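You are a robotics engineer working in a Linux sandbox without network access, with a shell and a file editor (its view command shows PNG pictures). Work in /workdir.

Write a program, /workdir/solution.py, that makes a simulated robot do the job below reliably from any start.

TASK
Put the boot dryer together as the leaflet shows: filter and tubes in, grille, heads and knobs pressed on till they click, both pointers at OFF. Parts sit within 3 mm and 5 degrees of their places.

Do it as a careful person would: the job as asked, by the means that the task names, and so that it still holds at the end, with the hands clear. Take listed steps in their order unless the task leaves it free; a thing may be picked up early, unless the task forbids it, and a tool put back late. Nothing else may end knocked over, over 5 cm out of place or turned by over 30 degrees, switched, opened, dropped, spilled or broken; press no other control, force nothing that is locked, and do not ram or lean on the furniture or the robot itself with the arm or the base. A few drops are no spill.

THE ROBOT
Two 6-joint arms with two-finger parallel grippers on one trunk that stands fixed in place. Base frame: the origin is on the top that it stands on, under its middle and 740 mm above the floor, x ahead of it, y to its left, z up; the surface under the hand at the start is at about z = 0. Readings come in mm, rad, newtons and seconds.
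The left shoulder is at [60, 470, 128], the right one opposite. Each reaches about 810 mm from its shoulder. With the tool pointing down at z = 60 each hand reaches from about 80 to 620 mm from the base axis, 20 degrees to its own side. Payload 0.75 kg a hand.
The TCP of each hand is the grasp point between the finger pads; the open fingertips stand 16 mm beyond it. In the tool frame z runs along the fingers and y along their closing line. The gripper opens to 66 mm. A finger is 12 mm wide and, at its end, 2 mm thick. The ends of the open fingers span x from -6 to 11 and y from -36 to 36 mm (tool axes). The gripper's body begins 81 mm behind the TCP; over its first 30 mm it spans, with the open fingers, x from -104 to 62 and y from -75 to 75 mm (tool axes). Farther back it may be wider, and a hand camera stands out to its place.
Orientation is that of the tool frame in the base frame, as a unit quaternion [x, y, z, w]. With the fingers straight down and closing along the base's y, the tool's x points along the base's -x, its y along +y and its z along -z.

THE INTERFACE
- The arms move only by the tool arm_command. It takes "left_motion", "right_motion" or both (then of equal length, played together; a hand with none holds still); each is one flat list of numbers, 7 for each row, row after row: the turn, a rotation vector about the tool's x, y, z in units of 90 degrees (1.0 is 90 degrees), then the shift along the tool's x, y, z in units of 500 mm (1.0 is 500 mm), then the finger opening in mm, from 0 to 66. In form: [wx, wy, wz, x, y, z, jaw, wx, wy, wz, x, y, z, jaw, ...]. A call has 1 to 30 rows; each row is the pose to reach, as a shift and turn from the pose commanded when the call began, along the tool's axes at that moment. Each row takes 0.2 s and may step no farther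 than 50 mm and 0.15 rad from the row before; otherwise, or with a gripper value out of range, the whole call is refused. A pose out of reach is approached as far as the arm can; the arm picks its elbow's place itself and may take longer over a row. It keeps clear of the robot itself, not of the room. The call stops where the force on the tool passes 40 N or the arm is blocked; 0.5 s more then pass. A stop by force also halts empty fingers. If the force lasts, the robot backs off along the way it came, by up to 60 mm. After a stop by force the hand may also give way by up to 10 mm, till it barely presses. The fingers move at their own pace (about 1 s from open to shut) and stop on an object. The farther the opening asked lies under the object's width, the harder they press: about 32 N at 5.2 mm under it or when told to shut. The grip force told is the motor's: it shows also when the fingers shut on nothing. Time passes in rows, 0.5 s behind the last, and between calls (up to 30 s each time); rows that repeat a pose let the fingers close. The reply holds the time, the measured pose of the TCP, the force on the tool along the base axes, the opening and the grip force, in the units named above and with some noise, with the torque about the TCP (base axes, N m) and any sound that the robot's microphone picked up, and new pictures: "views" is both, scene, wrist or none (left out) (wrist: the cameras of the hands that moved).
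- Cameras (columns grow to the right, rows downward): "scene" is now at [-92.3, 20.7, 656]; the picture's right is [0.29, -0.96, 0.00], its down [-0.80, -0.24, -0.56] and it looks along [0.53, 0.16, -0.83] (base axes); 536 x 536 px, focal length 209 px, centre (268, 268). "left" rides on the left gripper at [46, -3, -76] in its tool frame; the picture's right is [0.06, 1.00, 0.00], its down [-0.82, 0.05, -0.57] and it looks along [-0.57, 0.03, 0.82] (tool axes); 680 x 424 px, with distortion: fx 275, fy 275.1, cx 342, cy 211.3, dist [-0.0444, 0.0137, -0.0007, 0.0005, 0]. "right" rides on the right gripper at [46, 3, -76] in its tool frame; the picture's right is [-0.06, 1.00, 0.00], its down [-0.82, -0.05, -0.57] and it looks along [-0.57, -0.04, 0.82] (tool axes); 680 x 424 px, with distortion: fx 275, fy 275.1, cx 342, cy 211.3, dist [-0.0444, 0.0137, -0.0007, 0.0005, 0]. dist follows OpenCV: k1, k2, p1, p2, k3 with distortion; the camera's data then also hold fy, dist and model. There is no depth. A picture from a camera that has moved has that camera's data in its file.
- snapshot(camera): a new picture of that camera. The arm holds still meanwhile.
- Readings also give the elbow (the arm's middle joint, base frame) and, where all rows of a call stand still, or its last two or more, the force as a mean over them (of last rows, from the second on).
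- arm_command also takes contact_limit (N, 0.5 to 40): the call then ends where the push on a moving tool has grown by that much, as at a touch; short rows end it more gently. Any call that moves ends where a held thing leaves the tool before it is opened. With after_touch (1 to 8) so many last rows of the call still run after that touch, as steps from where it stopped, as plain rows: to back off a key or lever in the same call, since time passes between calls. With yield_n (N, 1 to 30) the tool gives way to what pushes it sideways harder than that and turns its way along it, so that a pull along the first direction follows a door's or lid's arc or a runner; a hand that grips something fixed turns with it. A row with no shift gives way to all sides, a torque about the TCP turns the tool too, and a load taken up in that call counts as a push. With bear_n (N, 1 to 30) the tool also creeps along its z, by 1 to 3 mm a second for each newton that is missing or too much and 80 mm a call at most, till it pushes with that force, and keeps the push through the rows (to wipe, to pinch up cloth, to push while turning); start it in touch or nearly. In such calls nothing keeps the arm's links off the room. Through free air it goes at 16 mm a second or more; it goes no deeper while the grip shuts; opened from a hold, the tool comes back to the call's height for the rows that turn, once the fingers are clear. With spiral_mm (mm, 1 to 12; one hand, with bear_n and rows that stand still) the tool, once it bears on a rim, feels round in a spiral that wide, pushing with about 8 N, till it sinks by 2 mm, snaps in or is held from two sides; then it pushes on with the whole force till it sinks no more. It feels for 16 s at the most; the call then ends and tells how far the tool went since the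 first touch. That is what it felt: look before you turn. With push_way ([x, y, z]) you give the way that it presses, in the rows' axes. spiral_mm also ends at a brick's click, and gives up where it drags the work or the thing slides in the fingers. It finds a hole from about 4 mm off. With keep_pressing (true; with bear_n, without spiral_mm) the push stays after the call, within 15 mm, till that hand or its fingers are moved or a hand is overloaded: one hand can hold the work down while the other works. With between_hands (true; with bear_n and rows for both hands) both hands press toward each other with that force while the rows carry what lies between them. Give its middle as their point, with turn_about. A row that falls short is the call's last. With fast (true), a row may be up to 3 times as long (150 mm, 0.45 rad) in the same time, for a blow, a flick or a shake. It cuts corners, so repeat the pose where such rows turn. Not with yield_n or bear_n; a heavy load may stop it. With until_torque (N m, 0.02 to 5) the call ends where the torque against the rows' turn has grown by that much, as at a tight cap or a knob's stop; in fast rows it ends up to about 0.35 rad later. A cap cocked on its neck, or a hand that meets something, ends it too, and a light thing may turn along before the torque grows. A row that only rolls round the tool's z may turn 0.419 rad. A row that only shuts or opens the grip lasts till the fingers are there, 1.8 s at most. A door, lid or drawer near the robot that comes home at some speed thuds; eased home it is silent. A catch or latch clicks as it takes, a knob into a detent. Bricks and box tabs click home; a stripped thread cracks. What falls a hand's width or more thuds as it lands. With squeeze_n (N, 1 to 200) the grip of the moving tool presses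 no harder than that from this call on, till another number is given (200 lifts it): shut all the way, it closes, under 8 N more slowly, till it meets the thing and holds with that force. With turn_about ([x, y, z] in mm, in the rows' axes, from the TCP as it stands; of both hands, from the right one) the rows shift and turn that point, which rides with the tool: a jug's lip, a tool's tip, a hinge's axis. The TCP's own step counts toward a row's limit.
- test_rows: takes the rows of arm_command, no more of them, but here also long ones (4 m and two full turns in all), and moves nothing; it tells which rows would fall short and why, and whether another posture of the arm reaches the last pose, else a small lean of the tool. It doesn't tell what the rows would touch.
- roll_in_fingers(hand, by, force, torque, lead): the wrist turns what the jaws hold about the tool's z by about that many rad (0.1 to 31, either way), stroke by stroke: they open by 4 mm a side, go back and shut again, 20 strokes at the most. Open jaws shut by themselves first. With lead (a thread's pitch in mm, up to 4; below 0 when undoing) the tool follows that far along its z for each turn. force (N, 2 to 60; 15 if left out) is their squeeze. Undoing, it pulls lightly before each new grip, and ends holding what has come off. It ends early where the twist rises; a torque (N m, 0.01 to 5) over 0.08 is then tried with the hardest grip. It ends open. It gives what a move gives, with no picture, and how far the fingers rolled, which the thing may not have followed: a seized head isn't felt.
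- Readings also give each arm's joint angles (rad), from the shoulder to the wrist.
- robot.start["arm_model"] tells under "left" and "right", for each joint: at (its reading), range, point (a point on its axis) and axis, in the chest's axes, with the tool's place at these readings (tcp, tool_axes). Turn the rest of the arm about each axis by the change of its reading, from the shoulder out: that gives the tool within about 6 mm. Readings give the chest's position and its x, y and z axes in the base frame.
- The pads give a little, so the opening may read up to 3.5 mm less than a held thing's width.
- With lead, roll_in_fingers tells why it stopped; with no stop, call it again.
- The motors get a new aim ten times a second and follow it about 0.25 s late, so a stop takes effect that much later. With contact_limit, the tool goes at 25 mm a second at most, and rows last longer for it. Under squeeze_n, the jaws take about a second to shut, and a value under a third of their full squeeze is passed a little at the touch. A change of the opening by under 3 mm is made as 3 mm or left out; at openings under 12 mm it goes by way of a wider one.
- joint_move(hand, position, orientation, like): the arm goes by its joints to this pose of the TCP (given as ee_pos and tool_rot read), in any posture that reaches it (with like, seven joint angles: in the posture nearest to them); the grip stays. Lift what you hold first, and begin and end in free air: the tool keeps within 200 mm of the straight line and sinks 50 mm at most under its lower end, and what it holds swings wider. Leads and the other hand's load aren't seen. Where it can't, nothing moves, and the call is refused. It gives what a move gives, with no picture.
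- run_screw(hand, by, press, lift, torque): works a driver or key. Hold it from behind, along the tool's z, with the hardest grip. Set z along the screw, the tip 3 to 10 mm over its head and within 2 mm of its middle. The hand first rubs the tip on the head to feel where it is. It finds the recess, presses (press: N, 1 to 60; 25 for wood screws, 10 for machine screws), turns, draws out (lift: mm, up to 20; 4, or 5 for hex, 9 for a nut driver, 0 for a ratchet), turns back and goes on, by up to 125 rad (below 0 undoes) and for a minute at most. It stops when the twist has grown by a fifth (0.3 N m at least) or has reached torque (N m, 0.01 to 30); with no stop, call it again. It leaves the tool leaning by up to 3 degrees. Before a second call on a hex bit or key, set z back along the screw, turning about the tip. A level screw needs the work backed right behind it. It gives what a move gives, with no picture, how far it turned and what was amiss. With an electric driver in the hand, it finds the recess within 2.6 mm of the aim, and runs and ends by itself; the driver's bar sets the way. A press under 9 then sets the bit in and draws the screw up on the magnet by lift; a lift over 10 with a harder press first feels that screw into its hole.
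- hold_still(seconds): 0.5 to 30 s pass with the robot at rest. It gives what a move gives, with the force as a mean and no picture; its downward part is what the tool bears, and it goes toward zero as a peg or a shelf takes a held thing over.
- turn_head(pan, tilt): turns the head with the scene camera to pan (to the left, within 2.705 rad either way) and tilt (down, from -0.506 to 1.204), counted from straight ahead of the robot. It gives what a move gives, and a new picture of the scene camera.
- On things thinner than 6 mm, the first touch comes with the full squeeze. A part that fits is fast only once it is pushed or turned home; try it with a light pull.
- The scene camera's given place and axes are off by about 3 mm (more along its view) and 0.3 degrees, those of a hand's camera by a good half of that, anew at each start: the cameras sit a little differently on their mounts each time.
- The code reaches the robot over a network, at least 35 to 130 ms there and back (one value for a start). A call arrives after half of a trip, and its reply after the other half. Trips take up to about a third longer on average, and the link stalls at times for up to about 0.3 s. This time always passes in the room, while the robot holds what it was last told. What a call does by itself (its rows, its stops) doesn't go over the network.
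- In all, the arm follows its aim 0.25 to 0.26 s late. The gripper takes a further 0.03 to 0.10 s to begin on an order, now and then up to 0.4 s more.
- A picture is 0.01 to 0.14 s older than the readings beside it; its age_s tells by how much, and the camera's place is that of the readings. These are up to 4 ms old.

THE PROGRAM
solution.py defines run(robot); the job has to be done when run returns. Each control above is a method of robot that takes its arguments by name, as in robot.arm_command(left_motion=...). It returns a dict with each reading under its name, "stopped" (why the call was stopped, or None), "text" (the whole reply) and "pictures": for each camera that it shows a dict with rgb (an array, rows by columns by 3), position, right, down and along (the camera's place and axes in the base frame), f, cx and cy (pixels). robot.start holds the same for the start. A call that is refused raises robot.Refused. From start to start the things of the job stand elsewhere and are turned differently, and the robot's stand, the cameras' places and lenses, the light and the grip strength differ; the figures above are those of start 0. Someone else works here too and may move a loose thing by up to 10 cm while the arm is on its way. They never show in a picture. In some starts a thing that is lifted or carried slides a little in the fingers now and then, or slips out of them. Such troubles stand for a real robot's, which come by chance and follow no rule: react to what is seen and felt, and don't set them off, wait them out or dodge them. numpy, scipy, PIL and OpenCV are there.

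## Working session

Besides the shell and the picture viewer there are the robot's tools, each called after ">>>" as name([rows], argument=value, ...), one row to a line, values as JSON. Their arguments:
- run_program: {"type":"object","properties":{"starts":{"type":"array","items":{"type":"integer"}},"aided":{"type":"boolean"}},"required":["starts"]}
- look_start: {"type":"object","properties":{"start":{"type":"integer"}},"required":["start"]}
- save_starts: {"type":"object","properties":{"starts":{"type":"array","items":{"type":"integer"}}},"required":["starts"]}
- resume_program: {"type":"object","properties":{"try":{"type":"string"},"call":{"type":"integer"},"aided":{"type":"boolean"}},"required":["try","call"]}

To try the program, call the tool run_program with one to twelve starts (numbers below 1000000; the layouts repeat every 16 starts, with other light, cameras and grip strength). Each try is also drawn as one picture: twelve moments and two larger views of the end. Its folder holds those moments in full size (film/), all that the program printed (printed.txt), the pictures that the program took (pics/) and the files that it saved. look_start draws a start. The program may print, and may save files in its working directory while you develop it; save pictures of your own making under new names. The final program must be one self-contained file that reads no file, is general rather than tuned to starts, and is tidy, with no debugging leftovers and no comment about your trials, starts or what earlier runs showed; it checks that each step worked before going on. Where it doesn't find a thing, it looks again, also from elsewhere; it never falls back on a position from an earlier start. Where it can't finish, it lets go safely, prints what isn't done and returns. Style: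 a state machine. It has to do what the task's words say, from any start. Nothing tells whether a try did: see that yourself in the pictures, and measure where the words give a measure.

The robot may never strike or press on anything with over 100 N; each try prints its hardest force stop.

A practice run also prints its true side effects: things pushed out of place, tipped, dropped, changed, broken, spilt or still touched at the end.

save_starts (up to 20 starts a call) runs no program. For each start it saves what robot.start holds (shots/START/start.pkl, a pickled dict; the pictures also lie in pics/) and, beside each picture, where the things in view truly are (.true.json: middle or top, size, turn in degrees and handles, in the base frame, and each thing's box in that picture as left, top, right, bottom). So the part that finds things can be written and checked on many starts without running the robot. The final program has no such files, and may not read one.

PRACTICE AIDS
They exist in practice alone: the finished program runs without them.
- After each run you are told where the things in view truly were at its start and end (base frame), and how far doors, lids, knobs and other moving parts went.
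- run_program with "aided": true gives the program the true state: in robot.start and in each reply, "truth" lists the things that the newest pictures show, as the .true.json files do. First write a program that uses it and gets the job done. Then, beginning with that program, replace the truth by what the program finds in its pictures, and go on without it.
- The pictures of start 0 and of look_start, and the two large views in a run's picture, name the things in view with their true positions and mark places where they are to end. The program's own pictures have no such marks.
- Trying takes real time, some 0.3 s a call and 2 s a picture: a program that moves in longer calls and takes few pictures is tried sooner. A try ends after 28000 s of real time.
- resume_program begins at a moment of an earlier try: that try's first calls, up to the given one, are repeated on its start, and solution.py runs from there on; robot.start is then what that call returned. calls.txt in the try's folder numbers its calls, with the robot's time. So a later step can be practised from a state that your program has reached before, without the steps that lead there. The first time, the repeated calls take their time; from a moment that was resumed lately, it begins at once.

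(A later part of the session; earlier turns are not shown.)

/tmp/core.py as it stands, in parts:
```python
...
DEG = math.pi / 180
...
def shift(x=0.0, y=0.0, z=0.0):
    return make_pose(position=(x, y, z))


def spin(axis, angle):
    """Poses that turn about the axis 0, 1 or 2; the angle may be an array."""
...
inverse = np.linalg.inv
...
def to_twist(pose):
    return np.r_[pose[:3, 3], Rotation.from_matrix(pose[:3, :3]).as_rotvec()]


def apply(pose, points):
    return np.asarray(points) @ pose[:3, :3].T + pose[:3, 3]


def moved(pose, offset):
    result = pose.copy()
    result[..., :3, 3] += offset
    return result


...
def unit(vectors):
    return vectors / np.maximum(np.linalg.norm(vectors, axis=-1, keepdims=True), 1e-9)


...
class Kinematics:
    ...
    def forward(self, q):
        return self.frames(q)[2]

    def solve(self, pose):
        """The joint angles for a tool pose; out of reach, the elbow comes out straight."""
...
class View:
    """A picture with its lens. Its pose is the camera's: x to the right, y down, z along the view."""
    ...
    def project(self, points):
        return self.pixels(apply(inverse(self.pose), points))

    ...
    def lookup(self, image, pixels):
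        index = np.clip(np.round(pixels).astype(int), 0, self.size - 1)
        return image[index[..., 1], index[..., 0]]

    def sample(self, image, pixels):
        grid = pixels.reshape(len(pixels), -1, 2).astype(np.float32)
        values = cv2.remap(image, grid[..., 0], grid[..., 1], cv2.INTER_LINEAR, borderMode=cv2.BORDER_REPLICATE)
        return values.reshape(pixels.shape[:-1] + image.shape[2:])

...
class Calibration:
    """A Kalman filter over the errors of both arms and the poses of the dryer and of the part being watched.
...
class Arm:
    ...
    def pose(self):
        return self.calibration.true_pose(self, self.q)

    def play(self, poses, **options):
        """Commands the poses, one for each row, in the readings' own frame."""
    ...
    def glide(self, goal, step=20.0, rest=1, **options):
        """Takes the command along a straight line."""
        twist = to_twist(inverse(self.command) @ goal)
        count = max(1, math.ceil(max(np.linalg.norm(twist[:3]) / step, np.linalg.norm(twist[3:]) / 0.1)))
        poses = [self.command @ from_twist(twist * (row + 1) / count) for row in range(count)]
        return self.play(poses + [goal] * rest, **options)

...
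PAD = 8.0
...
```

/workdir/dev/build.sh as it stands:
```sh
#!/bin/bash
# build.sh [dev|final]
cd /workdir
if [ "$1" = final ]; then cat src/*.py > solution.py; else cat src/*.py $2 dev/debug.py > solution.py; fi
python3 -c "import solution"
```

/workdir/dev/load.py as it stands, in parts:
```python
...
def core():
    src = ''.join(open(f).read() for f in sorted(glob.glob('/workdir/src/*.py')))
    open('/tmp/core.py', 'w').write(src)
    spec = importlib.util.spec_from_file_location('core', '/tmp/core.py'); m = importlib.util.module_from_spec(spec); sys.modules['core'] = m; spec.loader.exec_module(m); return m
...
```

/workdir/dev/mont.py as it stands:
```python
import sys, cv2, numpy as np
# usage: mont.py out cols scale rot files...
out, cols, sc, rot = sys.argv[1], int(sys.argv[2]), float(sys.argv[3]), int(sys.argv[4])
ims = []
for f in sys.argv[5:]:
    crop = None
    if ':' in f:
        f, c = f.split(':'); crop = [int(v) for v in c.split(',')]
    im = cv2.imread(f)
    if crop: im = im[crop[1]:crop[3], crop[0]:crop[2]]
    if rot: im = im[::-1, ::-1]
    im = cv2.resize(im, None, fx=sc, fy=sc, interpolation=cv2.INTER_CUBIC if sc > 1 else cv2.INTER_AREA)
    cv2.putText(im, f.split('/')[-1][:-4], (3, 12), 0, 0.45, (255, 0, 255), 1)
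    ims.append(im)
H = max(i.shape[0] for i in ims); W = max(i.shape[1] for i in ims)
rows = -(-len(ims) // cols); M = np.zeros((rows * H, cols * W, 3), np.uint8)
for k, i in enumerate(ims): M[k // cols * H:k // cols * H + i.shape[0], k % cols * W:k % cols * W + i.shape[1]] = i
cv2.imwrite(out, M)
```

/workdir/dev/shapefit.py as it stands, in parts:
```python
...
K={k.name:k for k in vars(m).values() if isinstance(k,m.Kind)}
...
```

View /tmp/m.png

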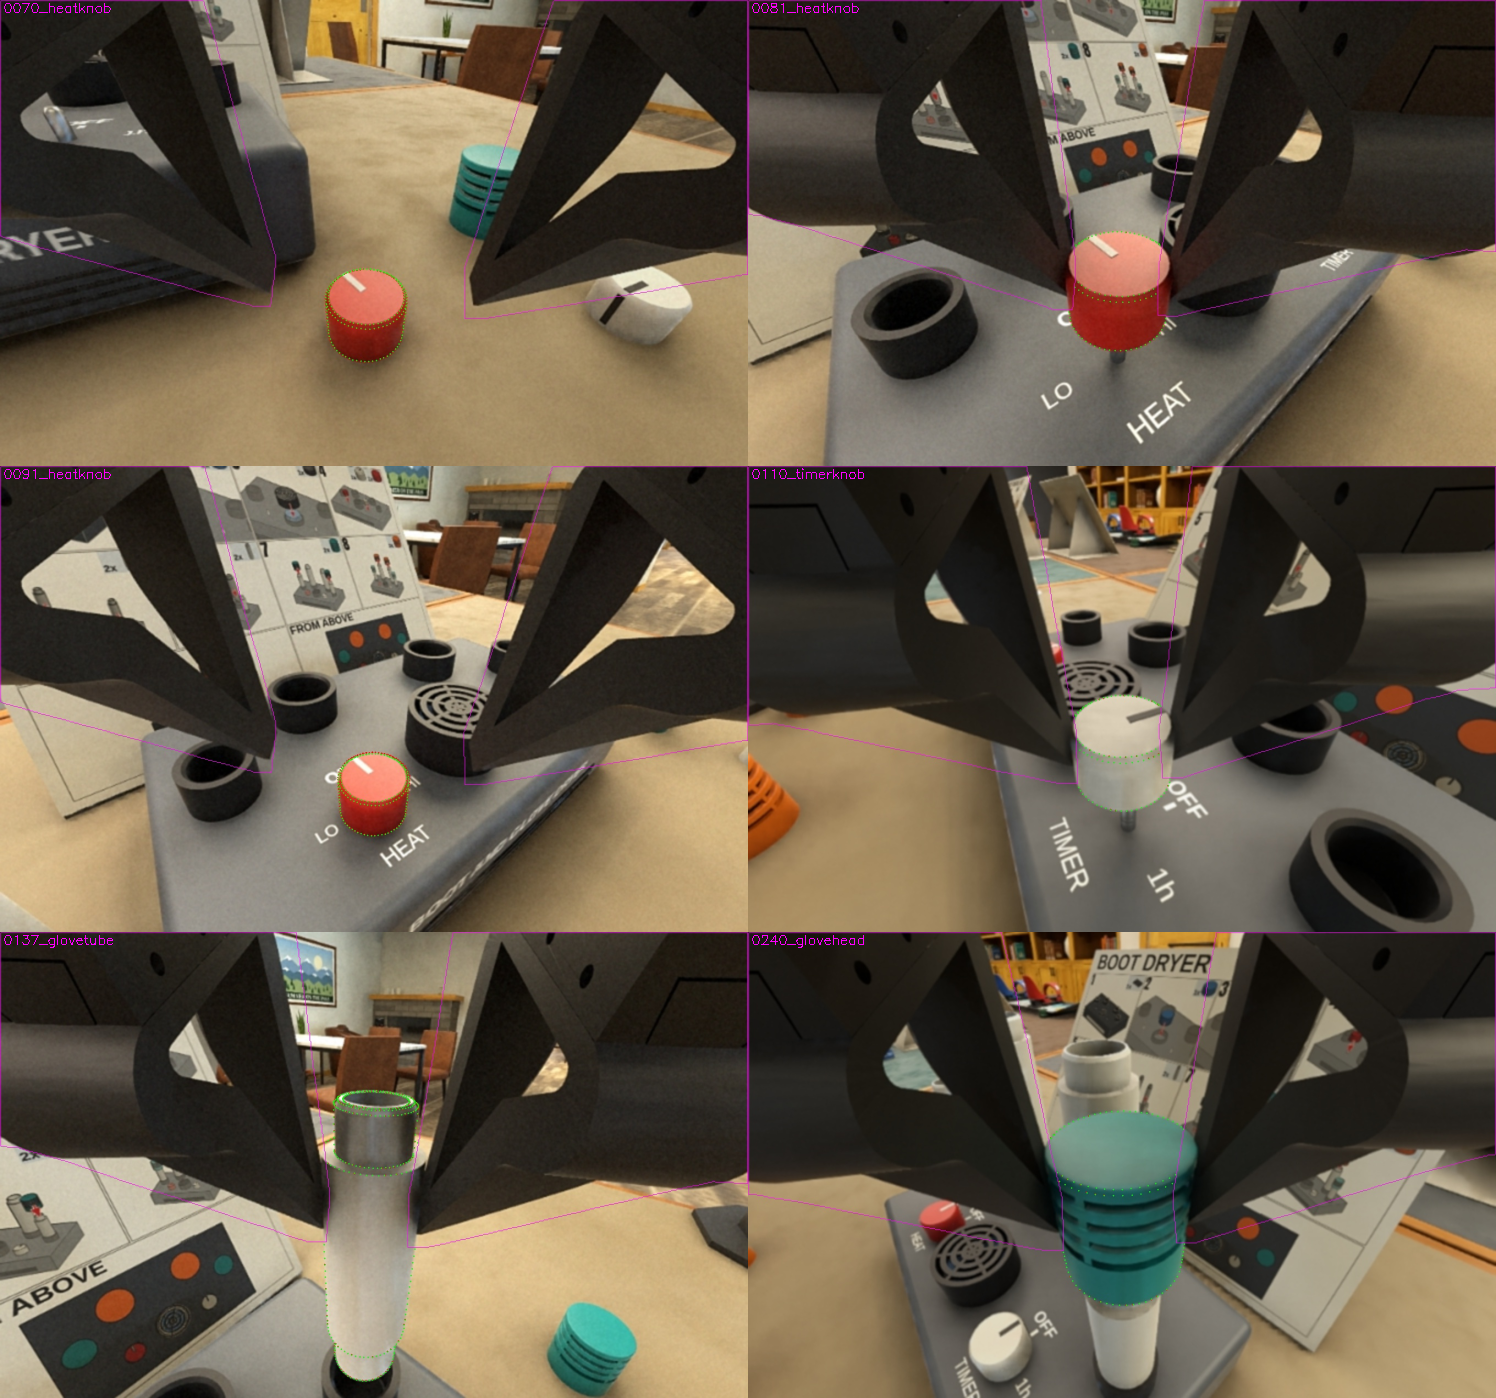

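```bash
cd /workdir && (cd dev && timeout 500 python3 shapefit.py 007) ; python3 dev/mont.py /tmp/m.png 3 2 1 runs/007_start12/fit/0081_heatknob.jpg:560,200,810,460 runs/007_start12/fit/0110_timerknob.jpg:560,200,810,480 runs/007_start12/fit/0120_timerknob.jpg:560,130,810,400 runs/007_start12/fit/0030_airfilter.jpg:540,140,830,480 runs/007_start12/fit/0054_filtergrille.jpg:520,140,850,480 runs/007_start12/fit/0281_boothead.jpg:520,140,850,480
cat > dev/e5.py <<'E'

def jac(K, q):
    T = K.forward(q)
    return np.array([np.r_[(K.forward(q + e)[:3, 3] - T[:3, 3]) / 1000, to_twist(K.forward(q + e) @ inverse(T))[3:]] for e in np.eye(6) * 1e-4]).T / 1e-4
def run(robot):
    st = robot.start
    print(list(st))
    r = robot.snapshot(camera='right')
    st = dict(st); st['pictures'] = r['pictures']; robot.start = st
    a = Arm(robot, 'right', Calibration()); a.jaw = 0
    a.command = a.kinematics.forward(a.q - a.LAG)
    q0, c0 = a.q.copy(), a.command.copy()
    def show(r, tag):
        w = np.r_[r.get('right_mean force', a.force), r['right_moment']]
        tk = [o for o in r.get('truth', []) if o['name'] == 'timer knob']
        print(tag, 'pos', a.reading[:3, 3], 'dq', (a.kinematics.solve(a.command) - a.q) * 1000, 'tau', jac(a.kinematics, a.q).T @ w, 'w', w, tk and (tk[0]['foot_top_z'], tk[0]['yaw'], tk[0]['tilt']))
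    for d in list(range(3, 60, 3)):
        r = a.play([moved(c0, (0, 0, -d))] * 3); show(r, d)
        if r['stopped'] or 'snap' in r['text']: break
    c = a.command.copy()
    for d in (3, 6): r = a.play([moved(c, (0, 0, -d))] * 3); show(r, ('more', d))
    a.command = a.command.copy()
    r = a.glide(a.kinematics.forward(a.q - a.LAG), step=4, rest=2, views='wrist'); show(r, 'relaxed')
    c = a.command.copy(); centre = apply(a.reading, (0, 0, PAD))
    for t in (5, 10, 15, 0):
        r = a.glide(shift(*centre) @ spin(2, t * DEG) @ shift(*-centre) @ c, rest=2, views='wrist'); show(r, ('turn', t))
    for d in range(3, 60, 3):
        r = a.play([moved(c, (0, 0, d))] * 3, views='wrist' if d % 9 == 0 else 'none'); show(r, ('pull', d))
        if r['stopped'] or 'heard' in r['text']: break
E
dev/build.sh dev dev/e5.py; sed -n 110,116p runs/007_start12/calls.txt | cut -c1-200
```

```text
air filter 7 [1.5 1.4 0.6] 4.10
filter grille 7 [-0.] 4.75
heat knob 8 [ 1.6  1.2 -1.1] 4.36
timer knob 8 [ 0.8  1.2 -1.1] 4.51
glove head 14 [-0.   0.2 -0.1] 4.74
boot head 3 [-0.2 -0.  -0. ] 4.03
glove tube 18 [12.8 20.5 94.4 11.5  1.6  2.5  9. ] 5.41
boot tube 18 [ 15.4  19.4 149.1  14.6   0.2   1.   13.6] 5.56
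110 160.1 s snapshot
111 161.1 s arm_command
112 162.1 s arm_command
113 163.1 s arm_command
114 166.2 s arm_command
115 167.1 s arm_command
116 167.2 s snapshot
```

View /tmp/m.png

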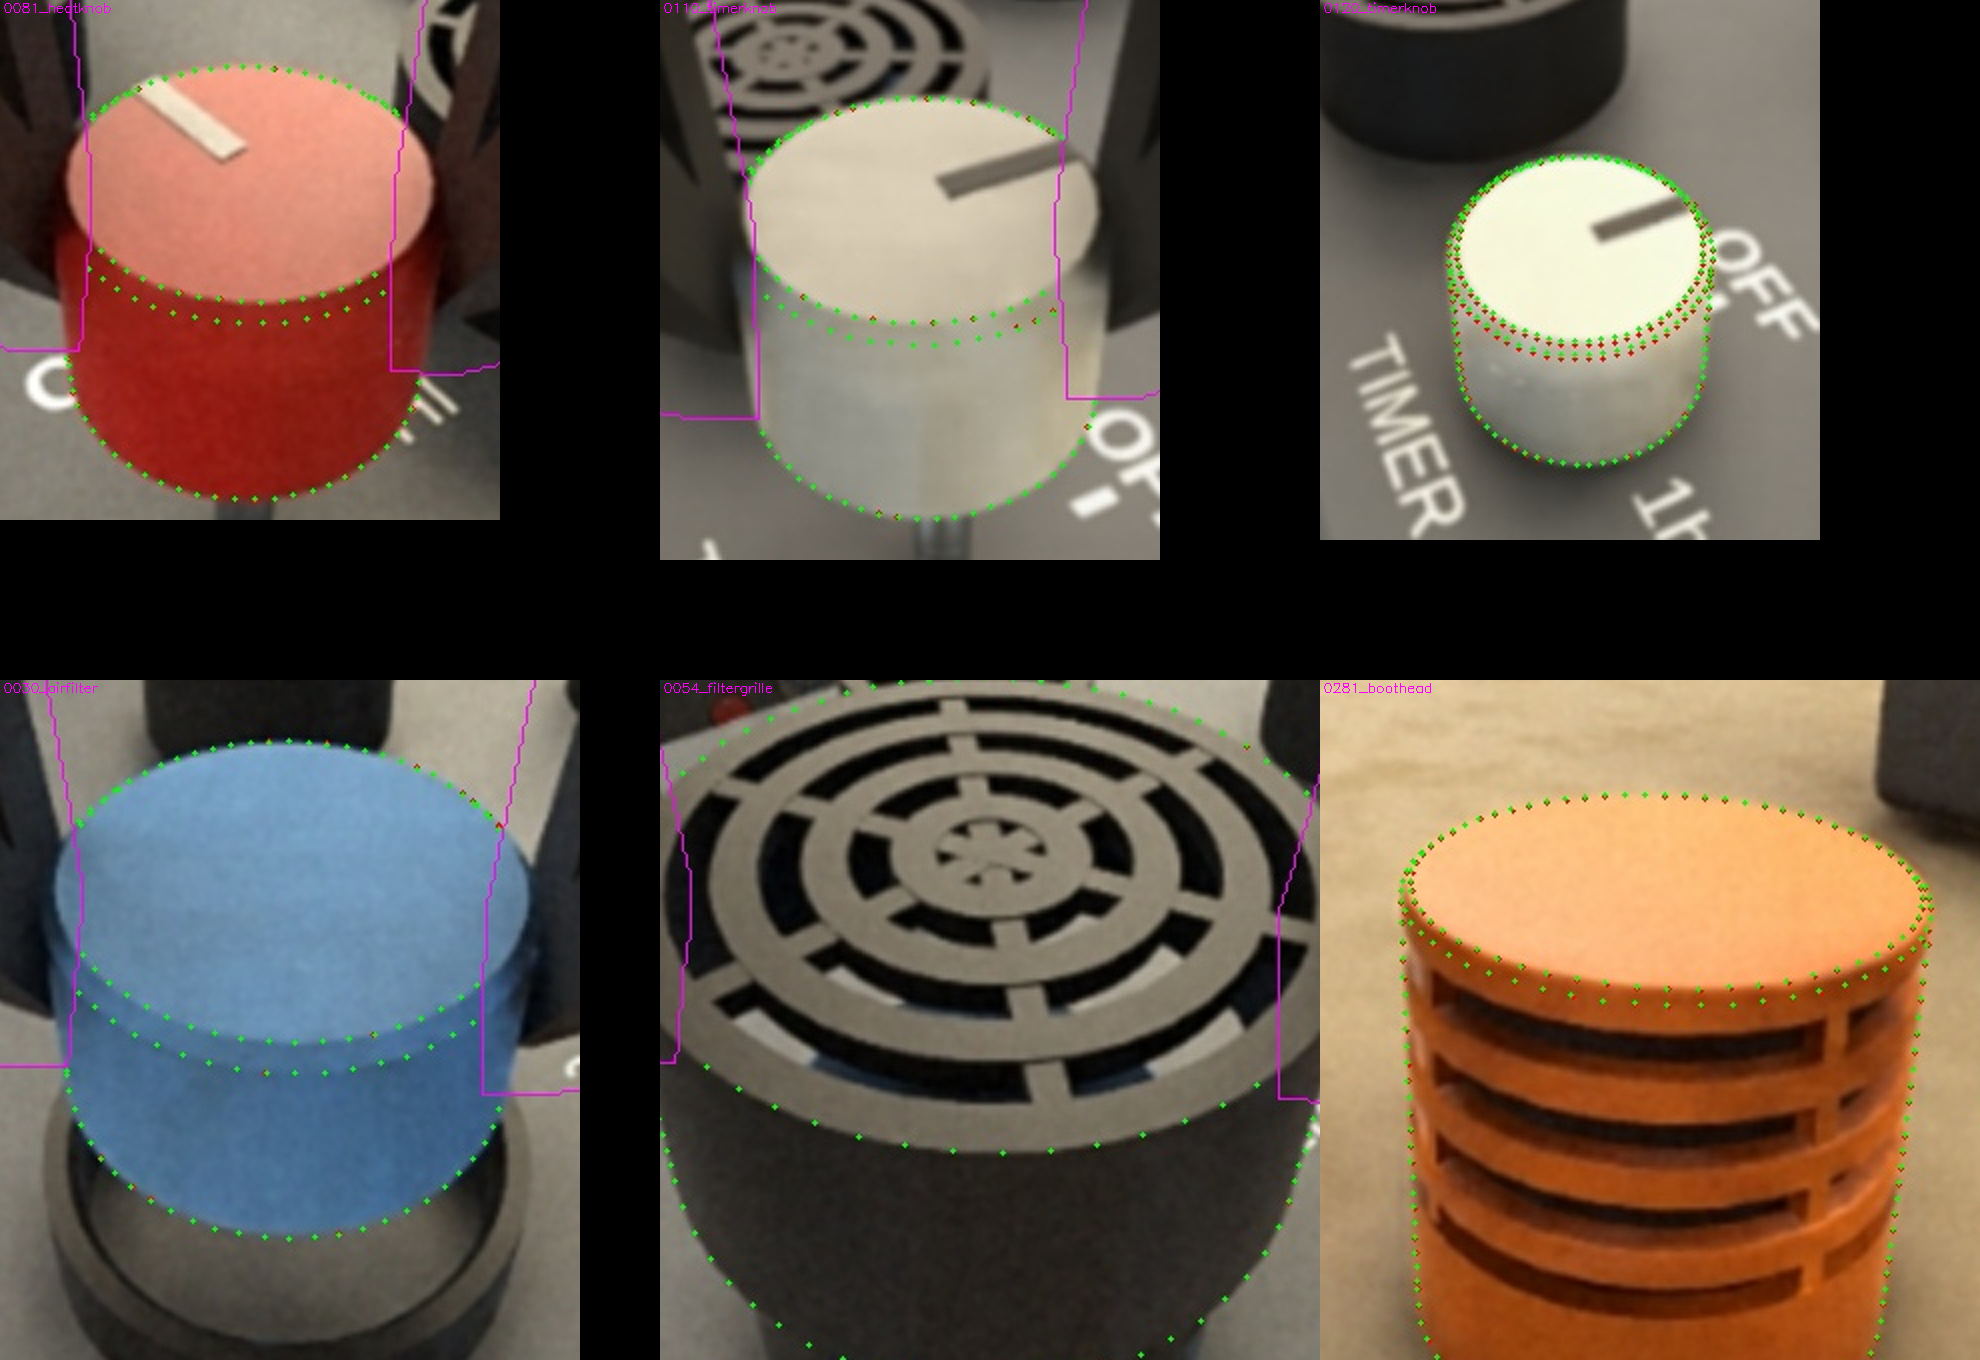

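>>> resume_program(try="007_start12", call=113, aided=true)

```text
start 12: the program ran to its end; ended at 206 s after 36 calls; force stops 0; side effects: dry timer is still touched; picture: runs/008_start12/film.png
truly, at the start (base frame, mm): dryer base middle [403.0, 96.0, 44.0], turned -95.0 degrees; air filter middle [240.0, 314.0, 11.0], turned -125.0 degrees; boot tube middle [353.0, 488.0, 83.0], turned 89.0 degrees; boot tube middle [363.0, 372.0, 83.0], turned 179.0 degrees; glove tube middle [249.0, 434.0, 55.0], turned 59.0 degrees; glove tube middle [395.0, 303.0, 55.0], turned -60.0 degrees; filter grille middle [221.0, 23.0, 14.0], turned -174.0 degrees; heat knob middle [254.0, -57.0, 11.0], turned -79.0 degrees; timer knob middle [201.0, -166.0, 11.0], turned -8.0 degrees; boot head middle [159.0, 192.0, 25.0], turned -106.0 degrees; boot head middle [165.0, 367.0, 25.0], turned 157.0 degrees; glove head middle [291.0, -165.0, 23.0], turned -143.0 degrees; glove head middle [118.0, -1.0, 23.0], turned 138.0 degrees; leaflet middle [626.0, 99.0, 133.0], turned -91.0 degrees
truly, at the end (base frame, mm): dryer base middle [398.0, 86.0, 44.0], turned -94.0 degrees; air filter middle [362.0, 89.0, 78.0], turned 107.0 degrees; boot tube middle [353.0, 488.0, 83.0], turned 89.0 degrees; boot tube middle [363.0, 372.0, 83.0], turned 179.0 degrees; glove tube middle [249.0, 434.0, 55.0], turned 59.0 degrees; glove tube middle [395.0, 303.0, 55.0], turned -60.0 degrees; filter grille middle [362.0, 89.0, 80.0], turned -153.0 degrees; heat knob middle [357.0, 157.0, 77.0], turned -89.0 degrees; timer knob middle [351.0, 27.0, 104.0], turned -87.0 degrees; boot head middle [159.0, 192.0, 25.0], turned -106.0 degrees; boot head middle [165.0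, 367.0, 25.0], turned 157.0 degrees; glove head middle [291.0, -165.0, 23.0], turned -143.0 degrees; glove head middle [118.0, -1.0, 23.0], turned 138.0 degrees; leaflet middle [626.0, 99.0, 133.0], turned -91.0 degrees
.05 -1.08 -0.03] w [ 3.7   6.56 -7.86  0.28 -0.21  0.01] ([66.0, 87.0], -90.0, 0)
('pull', 12) pos [351.   33.3  85.8] dq [  1.03 -24.41 -14.12  -3.43  10.71  11.27] tau [-0.02  5.47  2.37 -0.16 -0.27 -0.02] w [  2.06   3.68 -10.24   0.19  -0.28  -0.05] ([66.0, 87.0], -90.0, 0)
('pull', 15) pos [350.6  32.4  85.8] dq [ -0.17 -27.17 -17.8    1.77  10.71   6.66] tau [ 0.14  5.77  2.54 -0.13 -0.26 -0.03] w [  1.87   3.85 -10.82   0.2   -0.3   -0.04] ([66.0, 87.0], -90.0, 0)
('pull', 18) pos [350.   31.1  85.9] dq [  0.33 -29.66 -21.06   0.9    7.43   9.33] tau [ 0.02  7.21  4.2  -0.2   0.48 -0.08] w [  0.52   0.9  -13.11   0.22  -0.29   0.02] ([66.0, 87.0], -90.0, 0)
('pull', 21) pos [349.6  29.5  85.9] dq [  1.06 -33.4  -21.73   1.37  -0.14  10.46] tau [-0.05  8.68  5.87 -0.15  1.24 -0.03] w [ -1.    -1.91 -15.4    0.23  -0.21   0.  ] ([66.0, 87.0], -90.0, 0)
('pull', 24) pos [349.6  28.7  86.9] dq [  2.55 -35.48 -23.63  -1.41  -1.63   7.59] tau [-0.05  9.68  6.74 -0.07  1.59 -0.01] w [ -1.42  -2.73 -16.97   0.23  -0.07   0.03] ([67.0, 88.0], -90.0, 0)
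('pull', 27) pos [349.6  28.2  87.3] dq [  2.65 -37.49 -28.26  -0.26   2.07   6.26] tau [-0.18  9.79  6.55 -0.1   1.36  0.04] w [ -0.8   -1.87 -17.32   0.25  -0.12  -0.04] ([68.0, 89.0], -90.0, 1)
('pull', 30) pos [349.4  27.9  88.8] dq [  1.93 -41.28 -24.96   2.31  -4.62  -1.24] tau [-0.05 10.34  7.12 -0.    1.64  0.03] w [ -1.38  -2.56 -18.09   0.22  -0.01   0.  ] ([69.0, 91.0], -90.0, 1)
('pull', 33) pos [349.8  27.4  90.2] dq [  3.48 -42.25 -28.3    0.44  -2.11   1.2 ] tau [-0.16 10.69  7.28 -0.01  1.67  0.03] w [ -1.    -2.35 -18.63   0.19   0.06   0.02] ([70.0, 92.0], -90.0, 1)
('pull', 36) pos [350.   27.8  92.1] dq [  3.78 -45.21 -26.48  -0.8   -2.73   2.02] tau [-0.13 10.44  6.79  0.01  1.35  0.08] w [ -0.48  -1.13 -18.36   0.22   0.01  -0.04] ([72.0, 94.0], -90.0, 2)
('pull', 39) pos [349.9  27.6  93. ] dq [  3.3  -47.13 -29.6    0.94  -0.41  -1.87] tau [-0.09 10.67  6.89  0.01  1.34  0.05] w [ -0.39  -0.93 -18.77   0.21   0.02  -0.01] ([73.0, 95.0], -90.0, 2)
('pull', 42) pos [350.   27.3  95.1] dq [  4.5  -48.51 -29.41  -1.75  -2.75   0.39] tau [-0.1  10.98  7.13  0.01  1.43  0.04] w [ -0.4   -1.05 -19.23   0.18   0.06   0.01] ([74.0, 97.0], -90.0, 2)
   #36 t=205.9 arm_command {'views': 'wrist'} | heard: pop
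('pull', 45) pos [351.6  32.9 113.5] dq [  1.8  -35.19  -8.44  -1.26  -2.64   0.2 ] tau [-0.05  5.75  3.63 -0.04  0.72 -0.01] w [ 0.22  0.13 -9.89  0.01  0.03  0.02] ([93.0, 115.0], -87.0, 1)
```

```bash
cd /workdir && cat runs/008_start12/printed.txt | cut -c1-260 | head -48
```

```text
['stopped', 'text', 'clock', 'left_ee_pos', 'left_tool_rot', 'left_contact_force', 'left_moment', 'left_finger_gap', 'left_gripper_force', 'left_joint angles', 'left_elbow', 'right_ee_pos', 'right_tool_rot', 'right_contact_force', 'right_moment', 'right_finger
3 pos [348.9  33.2 104.6] dq [ 0.42 -8.93  1.14 -1.15 -3.58  0.84] tau [ 0.01 -0.57 -0.62  0.06 -0.2   0.05] w [ 0.59  1.2   1.15 -0.1   0.09 -0.04] ([81.0, 102.0], -96.0, 1)
6 pos [349.1  33.2 102.7] dq [ 0.48 -7.22  1.43 -0.34 -3.53  1.63] tau [-0.2  -0.7  -0.69 -0.06 -0.24  0.01] w [ 0.88  0.87  1.3  -0.08  0.03 -0.01] ([79.0, 101.0], -96.0, 1)
9 pos [349.8  33.4 101.3] dq [ 0.62 -5.61  3.21  2.22 -3.19 -1.05] tau [ 0.1  -0.76 -0.63  0.02 -0.13 -0.  ] w [ 0.27  0.81  1.52 -0.13  0.06  0.  ] ([77.0, 99.0], -96.0, 2)
12 pos [349.8  33.3  99.1] dq [ 1.21 -5.9   6.93  0.58 -8.62  1.79] tau [ 0.05 -2.74 -1.48  0.01 -0.01 -0.01] w [-0.43 -0.6   5.16 -0.22  0.1   0.01] ([75.0, 97.0], -96.0, 2)
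15 pos [350.   33.4  98.9] dq [  1.77  -2.59  10.1   -0.56 -12.48   2.65] tau [ 0.02 -4.67 -2.17  0.04  0.18  0.01] w [-1.52 -2.57  8.69 -0.25  0.14  0.  ] ([75.0, 96.0], -96.0, 1)
18 pos [350.5  33.1  92.8] dq [ 1.75 -4.54  2.66  2.85 -2.   -0.23] tau [-0.17 -0.96 -0.74 -0.01 -0.16  0.04] w [ 0.57  0.55  1.8  -0.1   0.06 -0.04] ([68.0, 91.0], -96.0, 4)
21 pos [350.7  33.1  90.7] dq [ 1.72 -3.06  2.74  4.03 -1.82 -0.81] tau [-0.1  -4.4  -2.77 -0.05 -0.5  -0.01] w [ 0.18  0.05  7.77 -0.14  0.   -0.02] ([66.0, 90.0], -96.0, 3)
24 pos [350.7  33.1  90.6] dq [ 2.04  1.22  4.59  2.98 -5.31 -0.2 ] tau [-0.03 -6.   -3.23  0.03 -0.25  0.01] w [-1.07 -1.9  10.78 -0.17  0.07 -0.02] ([66.0, 89.0], -96.0, 3)
27 pos [350.8  33.   90.6] dq [ 2.72  5.98  5.87  1.45 -8.41  2.07] tau [ 0.04 -6.98 -3.33  0.08  0.02  0.01] w [-2.26 -3.77 12.63 -0.16  0.11  0.  ] ([66.0, 89.0], -96.0, 3)
30 pos [350.8  32.9  90.5] dq [ 2.78 11.75  4.7   1.59 -8.63  1.98] tau [ 0.02 -8.32 -3.51  0.01  0.37 -0.02] w [-3.62 -6.21 15.21 -0.24  0.08  0.01] ([66.0, 89.0], -96.0, 3)
33 pos [350.8  32.8  90.4] dq [ 2.01 17.19  4.33  4.79 -9.93 -2.07] tau [-0.03 -9.11 -3.38  0.01  0.76 -0.04] w [-4.8  -8.59 16.81 -0.25  0.13  0.05] ([66.0, 89.0], -96.0, 3)
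36 pos [350.9  32.8  90.3] dq [  2.87  20.52   8.28   2.36 -16.36  -0.35] tau [ 0.09 -9.89 -3.05  0.08  1.28 -0.  ] w [ -6.82 -11.5   18.4   -0.25   0.15   0.01] ([66.0, 89.0], -96.0, 3)
   #14 t=178.4 arm_command {} | heard: snap
39 pos [351.   33.4  88.6] dq [  1.88  23.73   5.5    4.5  -10.4   -3.99] tau [ -0.02 -10.37  -3.86   0.09   0.81   0.04] w [-5.6  -9.66 19.12 -0.26  0.17 -0.03] ([66.0, 88.0], -96.0, 1)
('more', 3) pos [351.4  34.   87.6] dq [  2.28  24.94   9.59   3.37 -13.06  -3.22] tau [  0.01 -10.67  -3.95   0.12   0.81   0.03] w [ -5.84 -10.03  19.61  -0.22   0.18  -0.01] ([66.0, 88.0], -96.0, 1)
('more', 6) pos [351.8  34.9  85.8] dq [ 1.59 26.81  8.64  5.11 -7.27 -5.34] tau [  0.01 -10.29  -3.99   0.08   0.63   0.03] w [-5.26 -8.95 18.92 -0.26  0.15 -0.03] ([66.0, 88.0], -96.0, 1)
relaxed pos [351.6  35.   86. ] dq [ -0.95 -10.62  -0.24   2.1   -1.12  -3.65] tau [ 0.1  -2.42 -1.34  0.25 -0.12  0.08] w [-0.44 -0.5   4.4   0.01  0.25  0.02] ([66.0, 88.0], -96.0, 1)
('turn', 5) pos [351.6  35.   86.2] dq [ -1.19  -8.01  -5.19   1.19   5.17 -10.04] tau [ 0.29 -0.37  0.13  0.26  0.22  0.1 ] w [-1.25 -1.07  0.73  0.1   0.14 -0.03] ([66.0, 87.0], -92.0, 0)
('turn', 10) pos [351.8  34.5  86.5] dq [ -0.74  -2.07 -16.49  -0.77  17.77  -3.32] tau [0.17 0.4  0.49 0.05 0.13 0.05] w [-0.98 -0.85 -0.89  0.14 -0.09 -0.08] ([66.0, 87.0], -87.0, 0)
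('turn', 15) pos [351.8  34.6  86.7] dq [-1.89 -4.67 -9.6   2.72  8.6  -7.34] tau [0.53 0.26 0.72 0.08 0.31 0.02] w [-2.28 -1.86 -0.7   0.2  -0.18 -0.08] ([66.0, 87.0], -83.0, 0)
('turn', 0) pos [352.5  36.2  86. ] dq [  0.99 -13.99   4.52  -4.32   0.87   8.77] tau [ 0.04 -2.16 -2.83  0.09 -1.43  0.  ] w [3.02 5.31 3.15 0.08 0.02 0.02] ([66.0, 87.0], -91.0, 0)
('pull', 3) pos [352.5  36.2  86. ] dq [  0.99 -16.84  -0.92  -4.54   9.16   9.12] tau [ 0.14  0.66 -1.3   0.06 -1.28  0.  ] w [ 3.32  6.24 -1.9   0.14 -0.07  0.  ] ([66.0, 87.0], -90.0, 0)
('pull', 6) pos [352.   35.4  85.8] dq [ -0.16 -18.61  -7.74  -0.41  13.94   5.1 ] tau [ 0.21  3.5   0.54  0.04 -0.93  0.02] w [ 3.03  6.05 -6.96  0.23 -0.15 -0.03] ([66.0, 87.0], -90.0, 0)
('pull', 9) pos [351.8  34.8  86. ] dq [  0.29 -21.52 -11.06  -1.29  15.53   7.81] tau [ 0.06  3.92  0.59 -0.05 -1.08 -0.03] w [ 3.7   6.56 -7.86  0.28 -0.21  0.01] ([66.0, 87.0], -90.0, 0)
('pull', 12) pos [351.   33.3  85.8] dq [  1.03 -24.41 -14.12  -3.43  10.71  11.27] tau [-0.02  5.47  2.37 -0.16 -0.27 -0.02] w [  2.06   3.68 -10.24   0.19  -0.28  -0.05] ([66.0, 87.0], -90.0, 0)
('pull', 15) pos [350.6  32.4  85.8] dq [ -0.17 -27.17 -17.8    1.77  10.71   6.66] tau [ 0.14  5.77  2.54 -0.13 -0.26 -0.03] w [  1.87   3.85 -10.82   0.2   -0.3   -0.04] ([66.0, 87.0], -90.0, 0)
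('pull', 18) pos [350.   31.1  85.9] dq [  0.33 -29.66 -21.06   0.9    7.43   9.33] tau [ 0.02  7.21  4.2  -0.2   0.48 -0.08] w [  0.52   0.9  -13.11   0.22  -0.29   0.02] ([66.0, 87.0], -90.0, 0)
('pull', 21) pos [349.6  29.5  85.9] dq [  1.06 -33.4  -21.73   1.37  -0.14  10.46] tau [-0.05  8.68  5.87 -0.15  1.24 -0.03] w [ -1.    -1.91 -15.4    0.23  -0.21   0.  ] ([66.0, 87.0], -90.0, 0)
('pull', 24) pos [349.6  28.7  86.9] dq [  2.55 -35.48 -23.63  -1.41  -1.63   7.59] tau [-0.05  9.68  6.74 -0.07  1.59 -0.01] w [ -1.42  -2.73 -16.97   0.23  -0.07   0.03] ([67.0, 88.0], -90.0, 0)
('pull', 27) pos [349.6  28.2  87.3] dq [  2.65 -37.49 -28.26  -0.26   2.07   6.26] tau [-0.18  9.79  6.55 -0.1   1.36  0.04] w [ -0.8   -1.87 -17.32   0.25  -0.12  -0.04] ([68.0, 89.0], -90.0, 1)
('pull', 30) pos [349.4  27.9  88.8] dq [  1.93 -41.28 -24.96   2.31  -4.62  -1.24] tau [-0.05 10.34  7.12 -0.    1.64  0.03] w [ -1.38  -2.56 -18.09   0.22  -0.01   0.  ] ([69.0, 91.0], -90.0, 1)
('pull', 33) pos [349.8  27.4  90.2] dq [  3.48 -42.25 -28.3    0.44  -2.11   1.2 ] tau [-0.16 10.69  7.28 -0.01  1.67  0.03] w [ -1.    -2.35 -18.63   0.19   0.06   0.02] ([70.0, 92.0], -90.0, 1)
('pull', 36) pos [350.   27.8  92.1] dq [  3.78 -45.21 -26.48  -0.8   -2.73   2.02] tau [-0.13 10.44  6.79  0.01  1.35  0.08] w [ -0.48  -1.13 -18.36   0.22   0.01  -0.04] ([72.0, 94.0], -90.0, 2)
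('pull', 39) pos [349.9  27.6  93. ] dq [  3.3  -47.13 -29.6    0.94  -0.41  -1.87] tau [-0.09 10.67  6.89  0.01  1.34  0.05] w [ -0.39  -0.93 -18.77   0.21   0.02  -0.01] ([73.0, 95.0], -90.0, 2)
('pull', 42) pos [350.   27.3  95.1] dq [  4.5  -48.51 -29.41  -1.75  -2.75   0.39] tau [-0.1  10.98  7.13  0.01  1.43  0.04] w [ -0.4   -1.05 -19.23   0.18   0.06   0.01] ([74.0, 97.0], -90.0, 2)
   #36 t=205.9 arm_command {'views': 'wrist'} | heard: pop
('pull', 45) pos [351.6  32.9 113.5] dq [  1.8  -35.19  -8.44  -1.26  -2.64   0.2 ] tau [-0.05  5.75  3.63 -0.04  0.72 -0.01] w [ 0.22  0.13 -9.89  0.01  0.03  0.02] ([93.0, 115.0], -87.0, 1)
```

```bash
cd /workdir
python3 dev/mont.py /tmp/m.png 4 0.9 0 $(for i in $(seq 0 15); do echo shots/$i/pics/000_scene.png; done)
cat > /tmp/col.py <<'E'
import sys; sys.path.insert(0,'/workdir/dev')
from load import *
import json
m=core()
K={k.name:k for k in vars(m).values() if isinstance(k,m.Kind)}
D={}
for i in range(16):
    st=pickle.load(open(f'/workdir/shots/{i}/start.pkl','rb')); v=m.View(st['pictures']['scene'])
    T=json.load(open(f'/workdir/shots/{i}/pics/000_scene.true.json')); T=T if isinstance(T,list) else T.get('things',T)
    g=np.stack(np.meshgrid(np.arange(100,500,10),np.arange(-350,450,10),[0]),-1).reshape(-1,3)
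    mat=np.median(v.lookup(v.rgb,v.project(g)),0); print(i,mat,st['head pan, tilt'],v.pose[:3,3],v.focal)
    for o in T:
        if o['name'] in K:
            k=K[o['name']]; c=np.array(o['centre'],float)
            top=v.sample(v.rgb,v.project(np.array([[c[0],c[1],k.height*(.5 if k.bore else 1)]])))[0]
            e=m.unit((v.pose[:3,3]-c)*[1,1,0]); side=v.sample(v.rgb,v.project(np.array([c+e*k.radius])))[0]
            D.setdefault(k.name,[]).append(np.r_[top,side,top/mat,side/mat])
for k,d in D.items():
    print(k); print(np.percentile(d,[10,50,90],axis=0))
E
python3 /tmp/col.py
```

```text
0 [213.67 187.57 141.4 ] [0.297, 0.983] [-92.3  20.7 656. ] [209.2 209.2]
1 [140.96 132.38 102.94] [0.421, 1.127] [-104.2   25.   646.4] [256.6 256.6]
2 [140.12 129.41 104.67] [0.131, 1.004] [-91.2   9.1 654.4] [207.9 207.9]
3 [193.78 171.41 118.91] [0.291, 1.04] [-95.8  19.3 651.9] [249.5 249.5]
4 [154.1  134.71  97.62] [0.244, 1.038] [-94.8  16.2 652.1] [275.6 275.6]
5 [147.95 138.66 106.3 ] [0.197, 1.059] [-95.5  12.9 650.7] [264.9 264.9]
6 [159.3  135.68 103.11] [0.288, 0.948] [-90.1  20.7 658.5] [236.6 236.6]
7 [140.28 132.08 109.18] [0.382, 1.08] [-100.1   24.   649.5] [229. 229.]
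8 [160.47 137.8  105.66] [0.182, 1.03] [-93.3  12.2 652.7] [261.6 261.6]
9 [150.52 136.76 104.54] [0.133, 1.065] [-95.1   8.7 650.4] [228.9 228.9]
10 [184.68 153.37 111.39] [0.215, 1.0] [-92.   14.8 654.8] [255.4 255.4]
11 [195.52 169.19 128.69] [0.269, 0.939] [-89.3  19.5 659.2] [204.3 204.3]
12 [178.41 145.86 107.89] [0.267, 1.084] [-98.   17.  649.2] [234.2 234.2]
13 [141.43 119.73  88.53] [0.157, 0.99] [-90.6  11.  655.5] [273.2 273.2]
14 [159.67 144.19 113.5 ] [0.284, 1.075] [-97.8  18.2 649.8] [253.4 253.4]
15 [127.15 113.26  84.81] [0.11, 0.941] [-87.3   8.1 659.1] [245.1 245.1]
air filter
[[ 94.59 138.15 171.4   34.15  46.39  46.2    0.66   1.09   1.79   0.25   0.36   0.43]
 [107.45 156.99 199.07  62.75  69.94  75.1    0.68   1.13   1.85   0.38   0.5    0.68]
 [133.18 191.18 231.95  98.58 103.17  96.45   0.73   1.18   1.93   0.64   0.67   0.88]]
boot tube
[[103.08  96.96  83.52 103.63  98.7   81.97   0.65   0.69   0.74   0.66   0.69   0.74]
 [138.61 132.89 115.04 137.75 130.62 115.17   0.87   0.94   1.12   0.88   0.95   1.11]
 [172.55 158.64 152.1  182.95 169.82 146.62   1.04   1.1    1.32   1.04   1.15   1.28]]
glove tube
[[100.1   93.14  71.61 101.3   92.32  73.92   0.64   0.65   0.66   0.65   0.66   0.68]
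 [134.96 126.02 108.22 132.21 120.45 104.23   0.84   0.89   1.04   0.82   0.88   1.02]
 [178.47 161.63 147.78 181.33 161.56 145.1    1.03   1.13   1.4    1.03   1.11   1.35]]
filter grille
[[ 59.42  60.59  58.03  24.88  19.2   13.71   0.42   0.45   0.55   0.17   0.15   0.13]
 [ 84.25  79.78  71.76  42.87  37.34  26.74   0.52   0.57   0.68   0.25   0.24   0.22]
 [103.78  93.79  82.89  75.07  67.19  54.09   0.59   0.62   0.72   0.52   0.51   0.56]]
heat knob
[[202.22  73.63  55.53  92.37  36.47  19.63   1.25   0.52   0.54   0.5    0.25   0.18]
 [222.03  92.97  74.05 102.55  63.33  45.76   1.41   0.63   0.67   0.69   0.41   0.4 ]
 [245.2  138.22 127.72 184.6  110.17  80.65   1.51   1.04   1.22   1.07   0.81   0.77]]
timer knob
[[177.6  171.83 152.57  98.39  91.72  71.14   1.1    1.25   1.47   0.61   0.61   0.59]
 [229.66 226.59 205.36 118.5  111.32  89.73   1.4    1.62   1.96   0.75   0.8    0.83]
 [254.89 254.78 247.01 207.26 198.27 169.08   1.6    1.71   2.09   1.18   1.33   1.66]]
boot head
[[222.21 141.08  71.66  73.67  29.     5.79   1.31   1.08   0.7    0.49   0.21   0.06]
 [253.93 157.41  92.87 114.64  51.9   14.13   1.57   1.16   0.87   0.76   0.35   0.11]
 [254.75 195.94 123.04 184.68  89.89  34.83   1.75   1.26   1.04   1.05   0.56   0.31]]
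glove head
[[ 60.99 149.87 134.58  17.46  40.26  30.61   0.42   1.13   1.37   0.11   0.28   0.28]
 [ 84.51 171.81 160.87  30.93  72.97  65.01   0.51   1.22   1.48   0.2    0.53   0.63]
 [109.25 202.13 182.29  53.26 122.26 109.96   0.69   1.32   1.59   0.32   0.74   0.93]]
```

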